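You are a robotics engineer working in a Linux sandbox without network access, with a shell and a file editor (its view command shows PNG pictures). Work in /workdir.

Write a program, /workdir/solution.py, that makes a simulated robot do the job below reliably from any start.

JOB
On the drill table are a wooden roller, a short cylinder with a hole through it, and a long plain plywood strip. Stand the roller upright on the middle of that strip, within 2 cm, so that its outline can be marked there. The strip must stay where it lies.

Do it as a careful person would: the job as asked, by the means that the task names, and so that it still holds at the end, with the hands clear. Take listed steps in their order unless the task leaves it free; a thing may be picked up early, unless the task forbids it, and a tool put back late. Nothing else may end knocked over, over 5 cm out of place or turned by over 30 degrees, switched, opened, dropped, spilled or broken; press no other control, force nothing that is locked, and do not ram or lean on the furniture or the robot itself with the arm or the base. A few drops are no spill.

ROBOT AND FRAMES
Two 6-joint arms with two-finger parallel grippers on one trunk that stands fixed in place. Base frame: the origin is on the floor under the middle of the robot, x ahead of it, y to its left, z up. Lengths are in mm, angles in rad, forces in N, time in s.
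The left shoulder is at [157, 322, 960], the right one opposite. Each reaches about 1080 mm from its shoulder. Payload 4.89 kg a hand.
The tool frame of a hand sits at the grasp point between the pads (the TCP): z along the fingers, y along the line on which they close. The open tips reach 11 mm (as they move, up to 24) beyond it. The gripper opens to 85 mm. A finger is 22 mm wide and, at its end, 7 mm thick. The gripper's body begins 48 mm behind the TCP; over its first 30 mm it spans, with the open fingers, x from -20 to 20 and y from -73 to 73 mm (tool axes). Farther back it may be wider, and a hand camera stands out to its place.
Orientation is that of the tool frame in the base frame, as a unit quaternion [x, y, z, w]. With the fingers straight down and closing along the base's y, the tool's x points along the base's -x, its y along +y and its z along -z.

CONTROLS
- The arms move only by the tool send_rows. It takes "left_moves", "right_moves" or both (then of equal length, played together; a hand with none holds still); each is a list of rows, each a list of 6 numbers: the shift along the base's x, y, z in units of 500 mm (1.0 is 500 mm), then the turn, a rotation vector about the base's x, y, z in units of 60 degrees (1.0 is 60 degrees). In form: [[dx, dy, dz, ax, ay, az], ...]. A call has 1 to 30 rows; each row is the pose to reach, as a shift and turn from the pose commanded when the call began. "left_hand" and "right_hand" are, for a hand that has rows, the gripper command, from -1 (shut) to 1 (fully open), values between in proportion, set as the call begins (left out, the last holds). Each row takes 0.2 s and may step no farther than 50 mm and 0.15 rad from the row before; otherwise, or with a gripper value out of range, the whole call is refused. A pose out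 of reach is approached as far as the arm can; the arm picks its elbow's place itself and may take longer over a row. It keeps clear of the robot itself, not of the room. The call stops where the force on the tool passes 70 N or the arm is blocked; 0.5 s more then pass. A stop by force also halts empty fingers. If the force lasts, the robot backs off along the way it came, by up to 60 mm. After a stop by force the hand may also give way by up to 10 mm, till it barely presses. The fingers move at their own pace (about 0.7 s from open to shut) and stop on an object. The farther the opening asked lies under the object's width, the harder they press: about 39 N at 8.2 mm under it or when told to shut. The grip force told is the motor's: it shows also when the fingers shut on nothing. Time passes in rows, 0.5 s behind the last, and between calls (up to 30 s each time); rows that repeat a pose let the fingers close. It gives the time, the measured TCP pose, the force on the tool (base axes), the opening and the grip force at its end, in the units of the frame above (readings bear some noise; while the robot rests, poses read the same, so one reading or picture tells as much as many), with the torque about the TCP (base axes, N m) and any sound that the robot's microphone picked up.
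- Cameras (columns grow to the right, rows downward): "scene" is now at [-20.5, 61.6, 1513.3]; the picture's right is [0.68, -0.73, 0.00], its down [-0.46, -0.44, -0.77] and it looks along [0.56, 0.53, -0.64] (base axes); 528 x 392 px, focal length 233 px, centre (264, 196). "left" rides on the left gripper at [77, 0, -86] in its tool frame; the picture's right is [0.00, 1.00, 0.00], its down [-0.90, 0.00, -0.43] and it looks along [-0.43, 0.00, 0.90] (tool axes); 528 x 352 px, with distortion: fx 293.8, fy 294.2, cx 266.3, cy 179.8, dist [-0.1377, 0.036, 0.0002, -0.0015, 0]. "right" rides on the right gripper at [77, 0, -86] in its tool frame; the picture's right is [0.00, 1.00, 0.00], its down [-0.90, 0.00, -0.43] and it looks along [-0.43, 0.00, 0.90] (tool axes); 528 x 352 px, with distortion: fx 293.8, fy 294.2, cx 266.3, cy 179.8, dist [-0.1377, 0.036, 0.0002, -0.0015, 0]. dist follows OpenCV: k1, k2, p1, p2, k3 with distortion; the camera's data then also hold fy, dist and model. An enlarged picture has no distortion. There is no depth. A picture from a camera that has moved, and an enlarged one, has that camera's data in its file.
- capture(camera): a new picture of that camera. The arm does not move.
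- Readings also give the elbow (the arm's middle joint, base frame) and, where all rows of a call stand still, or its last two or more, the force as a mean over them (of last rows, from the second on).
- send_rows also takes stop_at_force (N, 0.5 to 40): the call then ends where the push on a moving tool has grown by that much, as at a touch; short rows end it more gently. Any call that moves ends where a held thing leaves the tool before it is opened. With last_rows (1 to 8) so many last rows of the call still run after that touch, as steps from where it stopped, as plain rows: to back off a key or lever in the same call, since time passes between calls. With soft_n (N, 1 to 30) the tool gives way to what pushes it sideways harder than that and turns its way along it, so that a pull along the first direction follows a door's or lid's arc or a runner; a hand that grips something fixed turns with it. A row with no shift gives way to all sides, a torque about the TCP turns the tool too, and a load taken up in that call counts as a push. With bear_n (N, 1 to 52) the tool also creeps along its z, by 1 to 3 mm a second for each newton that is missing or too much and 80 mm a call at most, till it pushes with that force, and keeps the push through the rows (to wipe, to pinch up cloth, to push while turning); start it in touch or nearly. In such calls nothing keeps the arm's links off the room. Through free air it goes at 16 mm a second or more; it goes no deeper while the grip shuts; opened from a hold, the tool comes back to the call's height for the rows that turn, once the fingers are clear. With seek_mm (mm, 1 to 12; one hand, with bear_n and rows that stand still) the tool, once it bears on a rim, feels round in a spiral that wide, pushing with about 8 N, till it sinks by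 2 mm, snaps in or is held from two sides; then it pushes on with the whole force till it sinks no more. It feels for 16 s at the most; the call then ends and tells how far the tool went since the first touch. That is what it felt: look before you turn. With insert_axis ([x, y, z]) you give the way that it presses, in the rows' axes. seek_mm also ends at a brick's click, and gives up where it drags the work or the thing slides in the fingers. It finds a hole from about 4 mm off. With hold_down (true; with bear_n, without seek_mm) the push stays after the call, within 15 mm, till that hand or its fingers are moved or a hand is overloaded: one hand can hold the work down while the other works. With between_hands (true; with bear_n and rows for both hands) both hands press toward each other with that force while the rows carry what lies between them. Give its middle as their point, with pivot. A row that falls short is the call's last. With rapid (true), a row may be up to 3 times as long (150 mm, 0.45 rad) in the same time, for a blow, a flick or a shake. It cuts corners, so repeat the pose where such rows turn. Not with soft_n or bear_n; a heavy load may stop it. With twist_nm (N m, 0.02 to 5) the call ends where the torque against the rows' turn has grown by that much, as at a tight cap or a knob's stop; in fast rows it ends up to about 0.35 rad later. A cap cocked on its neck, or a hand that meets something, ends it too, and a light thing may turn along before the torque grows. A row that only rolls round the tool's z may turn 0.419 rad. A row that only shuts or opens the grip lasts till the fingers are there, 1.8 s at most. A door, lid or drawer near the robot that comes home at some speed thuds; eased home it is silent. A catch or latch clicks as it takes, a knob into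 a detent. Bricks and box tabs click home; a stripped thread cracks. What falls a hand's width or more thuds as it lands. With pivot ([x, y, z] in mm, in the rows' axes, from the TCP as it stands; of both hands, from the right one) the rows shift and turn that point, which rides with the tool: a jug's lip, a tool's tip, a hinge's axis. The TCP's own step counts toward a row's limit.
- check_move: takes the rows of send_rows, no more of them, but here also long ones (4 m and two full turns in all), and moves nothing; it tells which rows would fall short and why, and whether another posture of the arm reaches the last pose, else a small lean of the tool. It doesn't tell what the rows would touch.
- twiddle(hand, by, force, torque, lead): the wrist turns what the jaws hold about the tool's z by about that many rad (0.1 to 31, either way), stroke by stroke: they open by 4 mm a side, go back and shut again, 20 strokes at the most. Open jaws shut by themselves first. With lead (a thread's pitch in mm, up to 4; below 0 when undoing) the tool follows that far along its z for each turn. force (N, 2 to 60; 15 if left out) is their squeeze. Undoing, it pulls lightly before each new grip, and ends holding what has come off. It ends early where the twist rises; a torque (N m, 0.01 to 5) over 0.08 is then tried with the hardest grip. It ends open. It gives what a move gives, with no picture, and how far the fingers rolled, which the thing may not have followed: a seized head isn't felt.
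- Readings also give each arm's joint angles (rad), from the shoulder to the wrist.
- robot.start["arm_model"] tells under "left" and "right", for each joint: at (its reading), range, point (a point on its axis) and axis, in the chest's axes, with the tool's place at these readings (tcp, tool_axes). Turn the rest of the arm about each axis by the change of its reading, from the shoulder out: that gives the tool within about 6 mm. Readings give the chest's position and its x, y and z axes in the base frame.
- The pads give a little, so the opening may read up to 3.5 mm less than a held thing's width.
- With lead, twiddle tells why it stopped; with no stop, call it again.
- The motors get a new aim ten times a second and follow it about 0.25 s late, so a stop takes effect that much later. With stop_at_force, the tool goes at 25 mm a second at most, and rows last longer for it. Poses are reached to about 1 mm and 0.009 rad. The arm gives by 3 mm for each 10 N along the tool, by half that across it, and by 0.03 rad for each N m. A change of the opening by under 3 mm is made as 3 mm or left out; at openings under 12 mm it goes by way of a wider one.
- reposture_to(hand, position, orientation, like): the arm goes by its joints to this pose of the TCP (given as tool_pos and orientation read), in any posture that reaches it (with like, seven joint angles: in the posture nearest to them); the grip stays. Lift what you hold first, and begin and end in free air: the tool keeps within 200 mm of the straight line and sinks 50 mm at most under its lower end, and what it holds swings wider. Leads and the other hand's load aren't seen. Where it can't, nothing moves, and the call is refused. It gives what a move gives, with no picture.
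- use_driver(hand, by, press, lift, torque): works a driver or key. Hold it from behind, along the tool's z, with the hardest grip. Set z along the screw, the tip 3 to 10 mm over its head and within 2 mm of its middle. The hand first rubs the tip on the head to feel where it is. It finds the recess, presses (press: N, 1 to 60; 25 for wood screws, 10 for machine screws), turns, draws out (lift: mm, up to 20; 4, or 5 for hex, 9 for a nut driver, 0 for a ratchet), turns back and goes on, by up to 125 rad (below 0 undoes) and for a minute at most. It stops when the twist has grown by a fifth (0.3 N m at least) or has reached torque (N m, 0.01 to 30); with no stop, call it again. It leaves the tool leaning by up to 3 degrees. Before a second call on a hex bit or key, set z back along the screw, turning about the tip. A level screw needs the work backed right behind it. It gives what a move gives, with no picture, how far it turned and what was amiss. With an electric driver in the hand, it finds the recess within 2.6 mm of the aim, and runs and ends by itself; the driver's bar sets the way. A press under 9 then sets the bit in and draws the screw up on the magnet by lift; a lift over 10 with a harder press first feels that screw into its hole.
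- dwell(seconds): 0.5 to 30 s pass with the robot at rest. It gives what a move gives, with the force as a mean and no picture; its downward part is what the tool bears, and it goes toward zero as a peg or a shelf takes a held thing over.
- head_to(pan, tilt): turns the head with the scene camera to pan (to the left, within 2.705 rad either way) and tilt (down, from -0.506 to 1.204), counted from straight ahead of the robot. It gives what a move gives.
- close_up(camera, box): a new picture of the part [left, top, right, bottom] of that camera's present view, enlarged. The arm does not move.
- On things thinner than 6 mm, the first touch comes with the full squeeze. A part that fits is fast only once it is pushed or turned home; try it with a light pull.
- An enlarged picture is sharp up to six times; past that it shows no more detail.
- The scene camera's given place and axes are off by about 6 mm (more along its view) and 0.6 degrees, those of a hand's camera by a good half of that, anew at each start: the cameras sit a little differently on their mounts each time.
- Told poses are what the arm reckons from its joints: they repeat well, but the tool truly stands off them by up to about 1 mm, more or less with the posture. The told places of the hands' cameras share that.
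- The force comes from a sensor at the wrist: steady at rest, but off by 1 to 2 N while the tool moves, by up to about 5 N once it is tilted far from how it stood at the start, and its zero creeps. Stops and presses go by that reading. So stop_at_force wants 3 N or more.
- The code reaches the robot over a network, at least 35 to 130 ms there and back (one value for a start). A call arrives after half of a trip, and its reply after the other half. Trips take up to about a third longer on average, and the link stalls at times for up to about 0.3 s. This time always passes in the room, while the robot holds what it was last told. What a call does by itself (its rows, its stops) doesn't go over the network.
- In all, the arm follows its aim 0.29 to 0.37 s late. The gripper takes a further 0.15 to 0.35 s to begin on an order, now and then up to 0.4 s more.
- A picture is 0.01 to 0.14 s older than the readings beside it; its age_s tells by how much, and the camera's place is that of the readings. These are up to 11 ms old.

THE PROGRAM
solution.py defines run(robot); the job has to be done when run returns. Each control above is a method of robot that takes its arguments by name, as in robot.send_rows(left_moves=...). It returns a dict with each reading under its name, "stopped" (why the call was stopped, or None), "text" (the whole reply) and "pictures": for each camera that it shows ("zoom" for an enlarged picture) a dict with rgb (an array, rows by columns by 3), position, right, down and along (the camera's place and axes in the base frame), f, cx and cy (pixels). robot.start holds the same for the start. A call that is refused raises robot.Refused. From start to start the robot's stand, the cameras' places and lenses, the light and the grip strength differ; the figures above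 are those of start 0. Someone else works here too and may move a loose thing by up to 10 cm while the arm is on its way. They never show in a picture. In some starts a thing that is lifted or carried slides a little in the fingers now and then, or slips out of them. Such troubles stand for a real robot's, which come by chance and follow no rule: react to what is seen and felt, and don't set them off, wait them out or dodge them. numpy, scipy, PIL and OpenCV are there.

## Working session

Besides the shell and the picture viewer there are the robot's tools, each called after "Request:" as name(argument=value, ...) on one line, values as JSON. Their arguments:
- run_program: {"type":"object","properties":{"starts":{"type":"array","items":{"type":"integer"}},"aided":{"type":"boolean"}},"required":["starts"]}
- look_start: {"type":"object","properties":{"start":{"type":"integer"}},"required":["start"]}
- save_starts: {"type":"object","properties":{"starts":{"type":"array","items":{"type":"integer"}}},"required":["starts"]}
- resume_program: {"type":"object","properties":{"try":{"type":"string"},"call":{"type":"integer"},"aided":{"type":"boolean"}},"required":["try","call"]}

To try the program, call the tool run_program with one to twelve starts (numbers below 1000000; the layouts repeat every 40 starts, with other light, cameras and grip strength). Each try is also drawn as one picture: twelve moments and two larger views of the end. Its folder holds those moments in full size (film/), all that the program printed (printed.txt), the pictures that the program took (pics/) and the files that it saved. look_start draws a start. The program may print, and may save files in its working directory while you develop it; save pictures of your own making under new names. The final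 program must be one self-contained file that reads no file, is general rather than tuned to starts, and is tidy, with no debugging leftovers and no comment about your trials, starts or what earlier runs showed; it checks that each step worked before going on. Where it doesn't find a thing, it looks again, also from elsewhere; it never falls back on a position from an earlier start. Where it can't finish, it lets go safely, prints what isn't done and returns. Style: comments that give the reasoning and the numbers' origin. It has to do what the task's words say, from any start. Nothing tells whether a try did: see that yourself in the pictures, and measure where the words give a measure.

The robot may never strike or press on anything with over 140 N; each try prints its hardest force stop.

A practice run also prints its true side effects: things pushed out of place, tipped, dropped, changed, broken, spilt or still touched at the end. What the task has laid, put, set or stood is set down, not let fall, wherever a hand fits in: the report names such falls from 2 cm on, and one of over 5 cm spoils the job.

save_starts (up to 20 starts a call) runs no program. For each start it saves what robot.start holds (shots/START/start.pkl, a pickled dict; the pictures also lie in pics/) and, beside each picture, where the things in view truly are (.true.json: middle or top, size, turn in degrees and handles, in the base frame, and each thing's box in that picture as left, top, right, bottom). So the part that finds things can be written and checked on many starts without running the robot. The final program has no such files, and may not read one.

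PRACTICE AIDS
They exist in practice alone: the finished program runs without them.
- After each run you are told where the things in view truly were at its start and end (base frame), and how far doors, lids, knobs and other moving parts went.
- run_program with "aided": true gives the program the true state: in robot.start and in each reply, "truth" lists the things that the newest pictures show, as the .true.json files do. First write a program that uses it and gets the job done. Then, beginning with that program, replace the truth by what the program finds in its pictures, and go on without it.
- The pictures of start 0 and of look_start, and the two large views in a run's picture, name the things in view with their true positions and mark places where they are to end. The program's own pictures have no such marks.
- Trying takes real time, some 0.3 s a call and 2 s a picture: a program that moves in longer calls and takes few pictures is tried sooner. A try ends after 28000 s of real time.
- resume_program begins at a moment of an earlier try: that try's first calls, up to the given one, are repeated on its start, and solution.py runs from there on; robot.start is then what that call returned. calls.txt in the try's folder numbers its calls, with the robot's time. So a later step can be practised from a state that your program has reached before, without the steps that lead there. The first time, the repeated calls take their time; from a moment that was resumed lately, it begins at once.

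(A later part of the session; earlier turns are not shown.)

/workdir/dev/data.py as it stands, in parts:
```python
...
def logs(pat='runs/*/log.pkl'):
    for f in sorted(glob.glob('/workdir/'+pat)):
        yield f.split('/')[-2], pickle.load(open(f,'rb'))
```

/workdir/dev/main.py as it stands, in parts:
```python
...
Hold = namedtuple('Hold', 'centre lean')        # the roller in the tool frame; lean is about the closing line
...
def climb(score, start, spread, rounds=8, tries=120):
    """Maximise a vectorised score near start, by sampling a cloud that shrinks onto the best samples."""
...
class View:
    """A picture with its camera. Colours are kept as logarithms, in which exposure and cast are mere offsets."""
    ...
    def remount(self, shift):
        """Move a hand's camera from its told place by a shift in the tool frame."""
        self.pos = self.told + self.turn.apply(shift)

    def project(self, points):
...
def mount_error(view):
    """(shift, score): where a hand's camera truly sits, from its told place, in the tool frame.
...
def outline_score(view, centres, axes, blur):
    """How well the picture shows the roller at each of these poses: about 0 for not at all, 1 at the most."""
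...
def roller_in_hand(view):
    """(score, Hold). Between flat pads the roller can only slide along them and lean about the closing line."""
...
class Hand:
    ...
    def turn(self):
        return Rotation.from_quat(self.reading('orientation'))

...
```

```bash
cd /workdir; cat > tr.sh <<'EOF'
#!/bin/bash
# compact trace: tr.sh runs/xxx [from-pattern]
grep -v -e measure_strip -e mount_error -e 'stereo' -e draw_back $1/trace.txt | sed -e 's/stopped in row \([0-9]*\) ([a-z]* hand): the force on the tool changed by as much as was asked[^[]*/TOUCH\1 /' -e 's/\.0\([],]\)/\1/g' -e 's/  */ /g' -e 's/roller_in_hand/rih/' -e 's/standing_roller/sr/' -e 's/Hold(centre=//' | tail -n +${2:-6} | cut -c1-190
EOF
chmod +x tr.sh; for s in 20 21 23 26; do echo == $s; ./tr.sh runs/006_start$s 7; done
```

```text
== 20
pick_standing 14.9 [ 736. -270. 965.] w 85.0 F [0, 0.4, 0.1] | ro [735, -269, 855] 0 in 
 sr (0.63,([734.02,-268.73,857.03]))
pick_standing 16.6 [ 734. -269. 912.] w 85.0 F [0, -0.5, 0.5] | ro [719, -226, 855] 0 in [23. 38. 57.]
 sr (0.59,([718.67,-226.91,856.09]))
pick_standing/rise_to 18.3 [ 734. -269. 966.] w 85.0 F [0.1, 0, -0.3] | ro [719, -226, 855] 0 in 
pick_standing 19.4 [ 718. -227. 965.] w 85.0 F [0.2, -0.2, 0] | ro [719, -226, 855] 0 in 
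 sr (0.70,([717.,-226.56,858.64]))
pick_standing 21.1 [ 718. -226. 914.] w 85.0 F [0.5, 0.2, -0.3] | ro [719, -226, 855] 0 in [-1. 1. 60.]
 sr (0.64,([719.02,-226.8,855.1]))
pick_standing 25.1 [ 719. -226. 859.] w 85.0 F [-0.4, -0.1, 0.4] | ro [719, -226, 855] 0 in [-0. 0. 4.]
pick_standing/grip 27.0 [ 719. -226. 859.] w 34.3 F [0, 0.2, 0.3] | ro [719, -226, 855] 0 in [-0. 0. 4.]
carry 28.6 [ 719. -226. 905.] w 32.4 F [0.3, -0.1, -0.7] | ro [719, -225, 866] 2 in [ 0. 1. 39.]
 rih (0.61,([0.49,-0.15,39.62]),lean=0.01))
carry/set_down 30.1 [ 719. -226. 904.] w 32.4 F [0.2, -0.3, -1] | ro [719, -226, 865] 2 in [ 0. 0. 39.]
carry/set_down/lower 33.1 TOUCH12 [ 719. -226. 895.] w 32.4 F [0, 0.1, 0.6] | ro [719, -226, 855] 1 in [ 0. 0. 40.]
 rih (0.60,([0.13,0.03,39.75]),lean=0.01))
let_go/grip 35.3 [ 718. -227. 895.] w 85.0 F [0.1, 0, 0.1] | ro [720, -225, 855] 0 in [-0. 3. 40.]
let_go/rise_to 36.9 [ 719. -227. 955.] w 85.0 F [0.2, 0.1, -0.2] | ro [720, -225, 855] 0 in 
 sr (0.68,([717.4,-223.95,864.53]))
pick_standing 43.8 [ 718. -225. 965.] w 85.0 F [-0.2, 0, 0.3] | ro [720, -225, 855] 0 in 
 sr (0.70,([717.26,-224.83,858.89]))
pick_standing 45.5 [ 717. -225. 913.] w 85.0 F [0.2, -0.3, -0.2] | ro [720, -225, 855] 0 in [-2. 0. 58.]
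 sr (0.63,([719.1,-225.53,855.6]))
pick_standing 49.4 [ 719. -225. 860.] w 85.0 F [0.4, -0.4, 0.2] | ro [720, -225, 855] 0 in [-1. 0. 5.]
pick_standing/grip 51.3 [ 719. -225. 860.] w 32.4 F [0.1, -0.6, 0.1] | ro [720, -225, 855] 0 in [-1. 0. 5.]
carry 52.9 [ 719. -226. 905.] w 32.4 F [0, -0.2, -0.2] | ro [720, -225, 900] 0 in [-1. 1. 5.]
 rih (0.55,([-1.22,0.14,5.77]),lean=0.01))
carry 55.4 [ 780. -217. 905.] w 32.4 F [0.3, -0.3, -0.5] | ro [781, -216, 900] 1 in [-1. 1. 5.]
 rih (0.53,([-1.24,-0.17,6.46]),lean=0.01))
carry 57.8 [ 842. -207. 907.] w 32.4 F [0.1, 0.1, -0.4] | ro [843, -207, 901] 1 in [-1. 1. 6.]
 rih (0.53,([-1.35,0.09,6.45]),lean=0.01))
carry 60.9 [ 887. -218. 907.] w 32.4 F [0, -0.5, -0.7] | ro [888, -217, 901] 1 in [-1. 1. 6.]
 rih (0.53,([-1.33,-0.14,6.32]),lean=0.02))
 strip_offset 1.0
carry/set_down 62.7 [ 889. -217. 907.] w 32.4 F [0.2, -0.4, -0.8] | ro [890, -216, 901] 1 in [-1. 1. 6.]
carry/set_down/lower 66.3 TOUCH15 [ 889. -217. 894.] w 32.4 F [0.5, -0.1, 1.2] | ro [890, -217, 888] 1 in [-1. 0. 6.]
 rih (0.53,([-1.37,-0.41,6.19]),lean=0.01))
let_go/grip 68.4 [ 889. -217. 893.] w 84.6 F [0.3, -0.2, 0.3] | ro [891, -217, 888] 0 in [-2. 0. 5.]
let_go/rise_to 70.2 [ 889. -217. 987.] w 84.6 F [0.7, -0.4, -0.3] | ro [891, -217, 888] 0 in 
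 sr (0.72,([888.85,-217.5,887.53]))
== 21
pick_standing 13.9 [656. 326. 963.] w 85.3 F [-0.2, 0, 0.8] | ro [660, 330, 855] 0 in 
 sr (0.71,([658.65,328.9,855.28]))
pick_standing 15.4 [659. 329. 911.] w 85.3 F [0, 0.2, 0.4] | ro [660, 330, 855] 0 in [-1. 0. 56.]
 sr (0.64,([659.39,329.26,854.05]))
pick_standing 19.1 [659. 329. 858.] w 85.3 F [0.2, 0, 0.9] | ro [660, 330, 855] 0 in [-1. 0. 3.]
pick_standing/grip 21.0 [659. 329. 858.] w 34.0 F [-0.5, -0.4, 0.5] | ro [660, 330, 855] 0 in [-1. 0. 4.]
carry 22.4 [659. 329. 905.] w 32.3 F [0.2, 0.2, -0.5] | ro [660, 330, 867] 1 in [-1. -0. 38.]
 rih (0.56,([-0.73,0.03,40.23]),lean=0.01))
carry/set_down 23.8 [658. 328. 904.] w 32.3 F [0.2, -0.1, 0.2] | ro [659, 329, 867] 1 in [-1. 0. 37.]
carry/set_down/lower 26.9 TOUCH13 [658. 328. 893.] w 32.3 F [0.4, 0.7, 0.9] | ro [659, 329, 855] 1 in [-1. -0. 38.]
 rih (0.57,([-0.39,0.07,39.79]),lean=0.01))
let_go/grip 29.0 [658. 328. 893.] w 85.3 F [0.3, 0.6, 1] | ro [660, 329, 855] 0 in [-2. -1. 38.]
let_go/rise_to 30.5 [658. 329. 953.] w 85.3 F [-0.2, -0.6, 0.4] | ro [660, 329, 855] 0 in 
 sr (0.64,([658.69,328.51,851.88]))
pick_standing 37.3 [659. 328. 963.] w 85.3 F [0.2, 0.4, 0.8] | ro [660, 329, 855] 0 in 
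 sr (0.70,([658.36,328.09,854.91]))
pick_standing 38.8 [659. 329. 910.] w 85.3 F [0.4, -0.3, 0.9] | ro [660, 329, 855] 0 in [-1. -0. 55.]
 sr (0.66,([658.8,328.51,854.14]))
pick_standing 42.4 [659. 329. 858.] w 85.3 F [0.4, -0.4, 0.8] | ro [660, 329, 855] 0 in [-1. -1. 3.]
pick_standing/grip 44.4 [659. 329. 858.] w 32.3 F [0.9, -0.3, 0.7] | ro [659, 329, 855] 0 in [-0. -0. 3.]
carry 45.8 [658. 328. 904.] w 32.3 F [-0.2, 0.4, 0.3] | ro [659, 329, 902] 0 in [-1. -0. 2.]
 rih (0.52,([-1.5,0.42,5.12]),lean=0.01))
carry 48.1 [674. 388. 906.] w 32.3 F [-0.4, -0.1, -0.6] | ro [675, 389, 903] 1 in [-1. 1. 3.]
 rih (0.53,([-1.33,0.72,5.35]),lean=0.01))
carry 50.5 [692. 448. 906.] w 32.3 F [0.3, -0.2, -0.2] | ro [693, 449, 903] 1 in [-1. 0. 3.]
 rih (0.51,([-1.35,0.5,5.51]),lean=0.01))
carry 53.5 [730. 473. 906.] w 32.3 F [0.1, -0.2, -0.1] | ro [731, 474, 903] 1 in [-1. -0. 3.]
 rih (0.50,([-1.6,0.59,5.81]),lean=0.02))
 strip_offset 1.0
carry/set_down 54.8 [731. 474. 906.] w 32.3 F [0, -0.2, -0.4] | ro [732, 475, 903] 1 in [-2. 0. 3.]
carry/set_down/lower 58.5 TOUCH16 [731. 474. 892.] w 32.3 F [0.1, 0.1, 1.1] | ro [732, 475, 888] 1 in [-1. 0. 4.]
 rih (0.51,([-1.2,0.3,5.6]),lean=0.01))
let_go/grip 60.6 [731. 474. 891.] w 85.3 F [-0.3, -0.2, 0.9] | ro [733, 475, 888] 0 in [-2. -0. 3.]
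let_go/rise_to 62.2 [731. 474. 985.] w 85.3 F [-0.1, -0.2, 0.2] | ro [733, 475, 888] 0 in 
 sr (0.67,([734.3,475.46,881.85]))
== 23
grip 3.5 [ 550. -544. 1085.] w 85.1 F [0.8, -2.1, -0.3] | ro [735, -269, 855] 0 in 
 sr (0.65,([738.6,-267.97,850.89]))
 sr (0.68,([733.86,-268.42,859.69]))
 sr (0.66,([735.31,-267.63,855.59]))
pick_standing 15.2 [ 736. -268. 965.] w 85.1 F [0.6, -1.1, -0.5] | ro [735, -269, 855] 0 in 
 sr (0.61,([733.36,-268.03,856.11]))
pick_standing 16.8 [ 733. -268. 912.] w 85.1 F [1.1, -1.2, -0.8] | ro [718, -206, 855] 0 in [27. 57. 57.]
 sr (0.65,([717.39,-206.46,854.07]))
pick_standing/rise_to 18.3 [ 734. -268. 964.] w 85.1 F [1, -1.6, 0] | ro [718, -206, 855] 0 in 
pick_standing 19.6 [ 717. -206. 963.] w 85.1 F [0.7, -2.1, -0.7] | ro [718, -206, 855] 0 in 
 sr (0.64,([715.43,-205.6,857.23]))
pick_standing 21.1 [ 715. -206. 913.] w 85.1 F [0, -0.8, -0.1] | ro [718, -206, 855] 0 in [-3. 1. 58.]
 sr (0.64,([717.06,-206.16,853.93]))
pick_standing 24.9 [ 717. -206. 858.] w 85.1 F [0.4, -1.7, 0.4] | ro [718, -206, 855] 0 in [-1. -0. 3.]
pick_standing/grip 27.5 [ 717. -206. 858.] w 34.7 F [0.3, -1.8, 0.3] | ro [718, -206, 855] 0 in [-1. 0. 3.]
carry 29.2 [ 717. -206. 906.] w 32.4 F [0.5, -1, -1] | ro [721, -207, 874] 1 in [-4. -0. 32.]
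 rih (0.60,([-2.6,-0.09,34.29]),lean=0.02))
carry/set_down 30.6 [ 714. -205. 906.] w 32.4 F [1.1, -1.2, -0.6] | ro [718, -206, 874] 1 in [-4. -0. 33.]
carry/set_down/lower 35.1 TOUCH20 [ 714. -205. 887.] w 32.4 F [0.7, -1.4, 0.5] | ro [719, -206, 855] 1 in [-4. 0. 33.]
 rih (0.60,([-2.89,0.11,34.23]),lean=0.02))
let_go/grip 37.5 [ 714. -206. 887.] w 85.1 F [1.5, -1.5, -0.7] | ro [719, -206, 855] 0 in [-4. 1. 32.]
let_go/rise_to 39.0 [ 714. -206. 954.] w 85.1 F [0.3, -1.2, -0.7] | ro [719, -206, 855] 0 in 
 sr (0.67,([717.05,-204.51,865.76]))
pick_standing 47.4 [ 720. -205. 964.] w 85.1 F [0.6, -1.1, 0.3] | ro [719, -206, 855] 0 in 
 sr (0.67,([716.93,-205.77,856.1]))
pick_standing 49.1 [ 717. -206. 910.] w 85.1 F [1.1, -1.8, -0.3] | ro [719, -206, 855] 0 in [-2. -0. 55.]
 sr (0.64,([718.05,-205.79,853.8]))
pick_standing 52.9 [ 718. -206. 858.] w 85.1 F [1, -1.6, 0.4] | ro [719, -206, 855] 0 in [-1. 0. 3.]
pick_standing/grip 54.9 [ 718. -206. 858.] w 32.4 F [1.3, -0.8, -0.7] | ro [719, -206, 855] 0 in [-1. 0. 3.]
carry 56.5 [ 718. -206. 906.] w 32.4 F [1.3, -1.1, -1.9] | ro [719, -206, 903] 0 in [-1. 0. 3.]
 rih (0.59,([-0.82,-0.16,5.68]),lean=0.01))
carry 58.9 [ 779. -206. 907.] w 32.4 F [0.4, -0.9, -0.6] | ro [780, -206, 904] 0 in [-1. -0. 3.]
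 rih (0.57,([-1.21,0.22,5.16]),lean=0.00))
carry 61.3 [ 842. -205. 907.] w 32.4 F [0.3, -1.4, -0.7] | ro [844, -205, 883] 3 in [-2. 1. 24.]
 rih (0.58,([-0.37,-0.31,26.16]),lean=0.06))
carry/rise_to 62.9 [ 842. -205. 928.] w 32.4 F [0.5, -1.8, -0.9] | ro [844, -205, 902] 2 in [-2. 0. 26.]
carry 65.4 [ 886. -214. 928.] w 32.4 F [0.6, -1.6, -1.1] | ro [890, -215, 902] 1 in [-2. -0. 26.]
 rih (0.60,([-0.59,-0.18,27.95]),lean=0.06))
 strip_offset 0.0
carry/set_down 66.8 [ 886. -214. 928.] w 32.4 F [0.5, -1.4, -1] | ro [890, -215, 902] 1 in [-2. -0. 26.]
carry/set_down/lower 70.3 TOUCH15 [ 886. -214. 914.] w 32.4 F [1.2, -1.2, 0.6] | ro [889, -215, 888] 0 in [-1. 0. 26.]
 rih (0.58,([-0.58,0.02,27.82]),lean=0.06))
let_go/grip 72.5 [ 886. -214. 914.] w 85.1 F [0.8, -1.5, 0] | ro [890, -215, 888] 0 in [-2. 0. 26.]
let_go/rise_to 74.0 [ 886. -214. 986.] w 85.1 F [0.4, -1.5, -1.8] | ro [890, -215, 888] 0 in 
 sr (0.70,([890.58,-215.52,883.75]))
== 26
pick_standing 16.1 [ 774. -304. 964.] w 85.2 F [0.6, -0.5, 0.7] | ro [771, -304, 855] 0 in 
 sr (0.63,([769.45,-303.66,855.69]))
pick_standing 17.8 [ 769. -304. 911.] w 85.2 F [1, 0, 1.7] | ro [771, -304, 855] 0 in [-2. 1. 56.]
 sr (0.62,([769.6,-303.99,855.16]))
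pick_standing 21.4 [ 770. -303. 859.] w 85.2 F [-0.3, -0.9, 0.6] | ro [771, -304, 855] 0 in [-1. -0. 4.]
pick_standing/grip 23.3 [ 770. -303. 859.] w 32.4 F [-0.4, -0.8, 1] | ro [773, -304, 855] 0 in [-3. 0. 4.]
carry 24.8 [ 770. -303. 904.] w 32.4 F [0.6, -0.1, 0.1] | ro [773, -304, 900] 0 in [-3. -0. 4.]
 rih (0.44,([-10.65,-0.37,16.75]),lean=0.11))
carry/set_down 26.5 [ 758. -302. 902.] w 32.4 F [-0.1, -0.5, 0.3] | ro [761, -303, 899] 7 in [-3. -0. 4.]
carry/set_down/lower 32.2 [ 758. -302. 873.] w 32.4 F [0.3, -0.6, 0.8] | ro [762, -303, 870] 7 in [-4. -0. 4.]
carry/set_down/lower 34.7 [ 758. -302. 863.] w 32.4 F [0, 0, 0.3] | ro [761, -303, 859] 6 in [-3. -0. 4.]
 rih (0.49,([-13.12,0.46,20.52]),lean=0.13))
let_go/grip 36.8 [ 758. -302. 863.] w 84.8 F [0, -1.3, 0.4] | ro [765, -304, 855] 0 in [-7. -1. 9.]
let_go/rise_to 38.6 [ 758. -302. 944.] w 84.8 F [-0.4, -0.4, 0.8] | ro [765, -304, 855] 0 in 
 sr (0.65,([761.69,-303.01,860.54]))
pick_standing 45.5 [ 764. -305. 963.] w 84.8 F [0.1, -0.8, 0.3] | ro [765, -304, 855] 0 in 
 sr (0.62,([763.22,-304.2,855.8]))
pick_standing 47.2 [ 763. -304. 910.] w 84.8 F [-0.1, -0.9, 0.2] | ro [765, -304, 855] 0 in [-2. 1. 55.]
 sr (0.62,([762.95,-303.39,855.15]))
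pick_standing 50.8 [ 763. -303. 859.] w 84.8 F [-0.6, -1, 0.3] | ro [765, -304, 855] 0 in [-2. -0. 4.]
pick_standing/grip 52.9 [ 763. -303. 859.] w 32.4 F [-0.4, -1.2, 0.7] | ro [765, -303, 855] 0 in [-2. 1. 4.]
carry 54.4 [ 763. -303. 904.] w 32.4 F [-0.6, -1, -0.4] | ro [764, -303, 882] 2 in [-1. 0. 22.]
 rih (0.54,([0.6,0.78,23.16]),lean=-0.01))
carry/set_down 55.9 [ 764. -304. 904.] w 32.4 F [-0.5, -0.1, -0.1] | ro [765, -304, 882] 1 in [-1. 0. 22.]
carry/set_down/lower 61.7 TOUCH25 [ 764. -304. 878.] w 32.4 F [-0.8, -0.3, 1.2] | ro [765, -304, 855] 1 in [-1. 0. 23.]
 rih (0.54,([3.24,0.19,21.72]),lean=0.01))
let_go/grip 63.8 [ 764. -304. 877.] w 85.2 F [-1, -0.5, 0.2] | ro [765, -304, 855] 0 in [-1. 0. 22.]
let_go/rise_to 65.3 [ 764. -304. 956.] w 85.2 F [0, -0.6, -0.1] | ro [765, -304, 855] 0 in 
 sr (0.63,([762.01,-303.12,859.33]))
pick_standing 72.3 [ 763. -305. 962.] w 85.2 F [-1, -0.8, 0.5] | ro [765, -304, 855] 0 in 
 sr (0.62,([763.4,-304.25,855.35]))
pick_standing 74.1 [ 764. -304. 910.] w 85.2 F [0, -0.8, 0.6] | ro [765, -304, 855] 0 in [-2. 1. 55.]
 sr (0.62,([763.72,-304.08,854.24]))
pick_standing 77.9 [ 764. -304. 858.] w 85.2 F [-0.8, -0.5, 1] | ro [765, -304, 855] 0 in [-1. 0. 3.]
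pick_standing/grip 80.8 [ 764. -304. 858.] w 32.4 F [-1, -0.7, 0.8] | ro [765, -304, 855] 0 in [-2. 0. 3.]
carry 82.3 [ 764. -304. 905.] w 32.4 F [-0.5, -0.7, -0.4] | ro [765, -304, 902] 0 in [-1. 0. 3.]
 rih (0.51,([-0.62,0.05,4.48]),lean=0.01))
carry 84.8 [ 820. -274. 905.] w 32.4 F [-0.6, -0.8, 0.2] | ro [822, -274, 886] 1 in [-2. 0. 19.]
 rih (0.59,([-0.59,-0.01,20.17]),lean=0.01))
carry/rise_to 86.2 [ 820. -274. 921.] w 32.4 F [-0.3, -0.1, -0.4] | ro [822, -274, 902] 1 in [-2. 0. 19.]
carry 88.2 [ 877. -244. 920.] w 32.4 F [-0.8, -1, 0.2] | ro [879, -244, 901] 1 in [-2. 0. 19.]
 rih (0.56,([-0.39,-0.23,19.61]),lean=0.00))
carry 91.3 [ 923. -254. 920.] w 32.4 F [-0.6, -0.4, 0.3] | ro [925, -254, 902] 1 in [-2. 0. 19.]
 rih (0.59,([-0.39,0.34,19.97]),lean=0.01))
 strip_offset 0.5
carry/set_down 92.8 [ 923. -254. 920.] w 32.4 F [-0.4, -0.8, 0.4] | ro [925, -254, 902] 1 in [-2. 0. 19.]
carry/set_down/lower 96.5 TOUCH16 [ 923. -254. 907.] w 32.4 F [-0.8, -0.5, 1.1] | ro [925, -254, 888] 1 in [-1. 0. 19.]
 rih (0.60,([-0.59,0.6,20.2]),lean=0.00))
let_go/grip 99.0 [ 923. -254. 907.] w 85.2 F [-0.9, -0.8, 0.2] | ro [926, -254, 888] 0 in [-2. 0. 19.]
let_go/rise_to 100.5 [ 922. -254. 986.] w 85.2 F [-0.2, -1.1, 0] | ro [926, -254, 888] 0 in 
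 sr (0.69,([923.41,-255.72,886.51]))
```

```bash
cd /workdir; cat > dev/t7.py <<'EOF'
import sys; sys.path.insert(0,'dev')
from main import *
import main, data, pickle
from PIL import Image
def items(pat):
    for run,log in data.logs(pat):
        mount=np.zeros(3); ms=0.4
        for e in log:
            if e['cam'] not in('left','right') or e['tag']=='start': continue
            h=e['cam']; r=e['read']
            v=View(e['pic'],np.array(r[h+'_tool_pos']),Rotation.from_quat(r[h+'_orientation']))
            if e['tag']=='pick_standing' and r[h+'_tool_pos'][2]>900 and ms<0.6:
                s,sc=mount_error(v)
                if sc>ms: mount,ms=s,sc
            v.remount(mount)
            yield run,e,v
if __name__=='__main__':
    out=[]
    for run,e,v in items('runs/00[56]*/log2.pkl'):
        out.append((run,e['tag'],e['pic'],v.tcp,v.turn.as_quat(),v.pos,e['truth'],e['read'][e['cam']+'_width']))
    pickle.dump(out,open('/tmp/views.pkl','wb'))
    print(len(out)); print(out[5][6]['wooden roller'])
EOF
python3 dev/t7.py; ls runs/006_start26/pics | grep right.png | tr '\n' ' '
```

```text
269
{'name': 'wooden roller', 'centre': [735.0, -269.0, 855.0], 'size': [35.0, 35.0, 60.0], 'yaw': -135.0, 'tilt': 0, 'foot_top_z': [825.0, 885.0]}
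000_right.png 007_right.png 009_right.png 012_right.png 014_right.png 017_right.png 019_right.png 022_right.png 025_right.png 031_right.png 036_right.png 038_right.png 041_right.png 043_right.png 046_right.png 049_right.png 054_right.png 059_right.png 061_right.png 064_right.png 066_right.png 069_right.png 072_right.png 075_right.png 078_right.png 081_right.png 085_right.png 090_right.png 092_right.png 
```

```bash
cd /workdir; python3 -c "
import pickle
d=pickle.load(open('shots/0/start.pkl','rb'))
print(d['arm_model']['left']); print(d['arm_model']['right'])
"; nproc
```

```text
{'at': [-0.78173, -0.47717, 0.0, 2.0354, 1.5584, 1.5708, -0.78191], 'range': [[-2.96706, 2.96706], [-1.65806, 1.95477], [0.0, 0.0], [0.03491, 2.86234], [-1.15192, 4.76475], [-2.96706, 2.96706], [-3.05433, 3.05433]], 'point': [[60.0, 420.0, 0.0], [157.2, 322.1, 0.0], [157.2, 322.1, 0.0], [-73.6, 277.5, 377.5], [204.6, 553.6, 382.5], [294.0, 463.5, 382.5], [365.0, 534.0, 282.5]], 'axis': [[0.0, 0.0, -1.0], [-0.7045, 0.7097, 0.0], [0.0, 0.0, 0.0], [-0.7045, 0.7097, 0.0], [0.7045, -0.7097, 0.0], [0.7097, 0.7045, 0.0003], [-0.0002, -0.0002, 1.0]], 'slides': [False, False, False, False, False, False, False], 'tcp': [365.1, 534.0, 140.5], 'tool_axes': [[-1.0, 0.0002, -0.0002], [0.0002, 1.0, 0.0002], [0.0002, 0.0002, -1.0]]}
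{'at': [0.62186, 0.26721, 0.0, 1.36293, 1.62892, 1.57149, 0.625], 'range': [[-2.96706, 2.96706], [-1.65806, 1.95477], [0.0, 0.0], [0.03491, 2.86234], [-1.15192, 4.76475], [-2.96706, 2.96706], [-3.05433, 3.05433]], 'point': [[60.0, -420.0, 0.0], [-20.4, -307.8, 0.0], [-20.4, -307.8, 0.0], [147.1, -349.0, 409.9], [465.2, -121.0, 386.7], [391.2, -17.8, 386.7], [472.4, 40.4, 286.6]], 'axis': [[0.0, 0.0, 1.0], [-0.5826, 0.8128, 0.0], [0.0, 0.0, 0.0], [-0.5826, 0.8128, 0.0], [0.5826, -0.8128, 0.0], [-0.8128, -0.5826, 0.001], [-0.0004, -0.0012, -1.0]], 'slides': [False, False, False, False, False, False, False], 'tcp': [472.3, 40.2, 144.6], 'tool_axes': [[-1.0, 0.0031, 0.0004], [0.0031, 1.0, -0.0012], [-0.0004, -0.0012, -1.0]]}
2
```

```bash
cd /workdir; cat > dev/t8.py <<'EOF'
import sys; sys.path.insert(0,'dev')
from main import *
import pickle
from PIL import Image
def load(f='/tmp/views.pkl'):
    for run,tag,pic,tcp,q,pos,truth,w in pickle.load(open(f,'rb')):
        v=View(pic,tcp,Rotation.from_quat(q)); v.pos=pos; v.rgb=pic['rgb']
        yield run,tag,v,truth,w
def draw(img,v,c,a,col,k=2):
    e=np.linalg.svd(a[None])[2][1:]; t=np.linspace(0,2*np.pi,40)
    for r,h in((17,30),(17,-30),(5,30),(5,-30)):
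        p=v.project(c+a*h+r*(np.outer(np.cos(t),e[0])+np.outer(np.sin(t),e[1])))
        cv2.polylines(img,[((p+.5)*k*16).astype(np.int32)],False,col,1,cv2.LINE_AA,4)
if __name__=='__main__':
    ims=[]
    for run,tag,v,truth,w in load():
        if tag.endswith('hold'):
            c=np.array(truth['wooden roller']['centre']); ct=v.turn.inv().apply(c-v.tcp)
            if run=='006_start26' and len(ims)<3:
                s,h=roller_in_hand(v)
                def score(p):
                    axes = np.c_[np.sin(p[:, 3]), np.zeros(len(p)), np.cos(p[:, 3])]
                    return outline_score(v, v.tcp + v.turn.apply(p[:, :3]), v.turn.apply(axes), 1.5)
                p,s2=climb(score,np.r_[ct,0],[1.5,.7,1.5,.05])
                print(run,ct.round(1),s,h,'local',s2,p.round(2))
                img=cv2.resize(np.ascontiguousarray(v.rgb),None,fx=3,fy=3)
                draw(img,v,v.tcp+v.turn.apply(h.centre),v.turn.apply([np.sin(h.lean),0,np.cos(h.lean)]),(255,0,0),3)
                draw(img,v,v.tcp+v.turn.apply(p[:3]),v.turn.apply([np.sin(p[3]),0,np.cos(p[3])]),(0,255,0),3)
                ims.append(img[450:,500:1100])
    Image.fromarray(np.hstack(ims)).save('/tmp/a.png')
EOF
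python3 dev/t8.py
```

```text
006_start26 [-3.3 -0.3  3.7] 0.4473569791253906 Hold(centre=array([-10.64843429,  -0.36570623,  16.74797247]), lean=np.float64(0.1115173109474199)) local 0.4315849675383673 [-2.24 -0.17  4.59  0.01]
006_start26 [-3.  -0.3  4.4] 0.49295240730842677 Hold(centre=array([-13.12347673,   0.46028571,  20.52318857]), lean=np.float64(0.138248409883867)) local 0.4644852162240094 [-2.44  0.2   5.07  0.01]
006_start26 [-0.6  0.4 22.1] 0.545938272150908 Hold(centre=array([ 0.59581231,  0.78262393, 23.15572156]), lean=np.float64(-0.019149742939005288)) local 0.5461476626233178 [ 4.800e-01  8.000e-01  2.323e+01 -2.000e-02]
```

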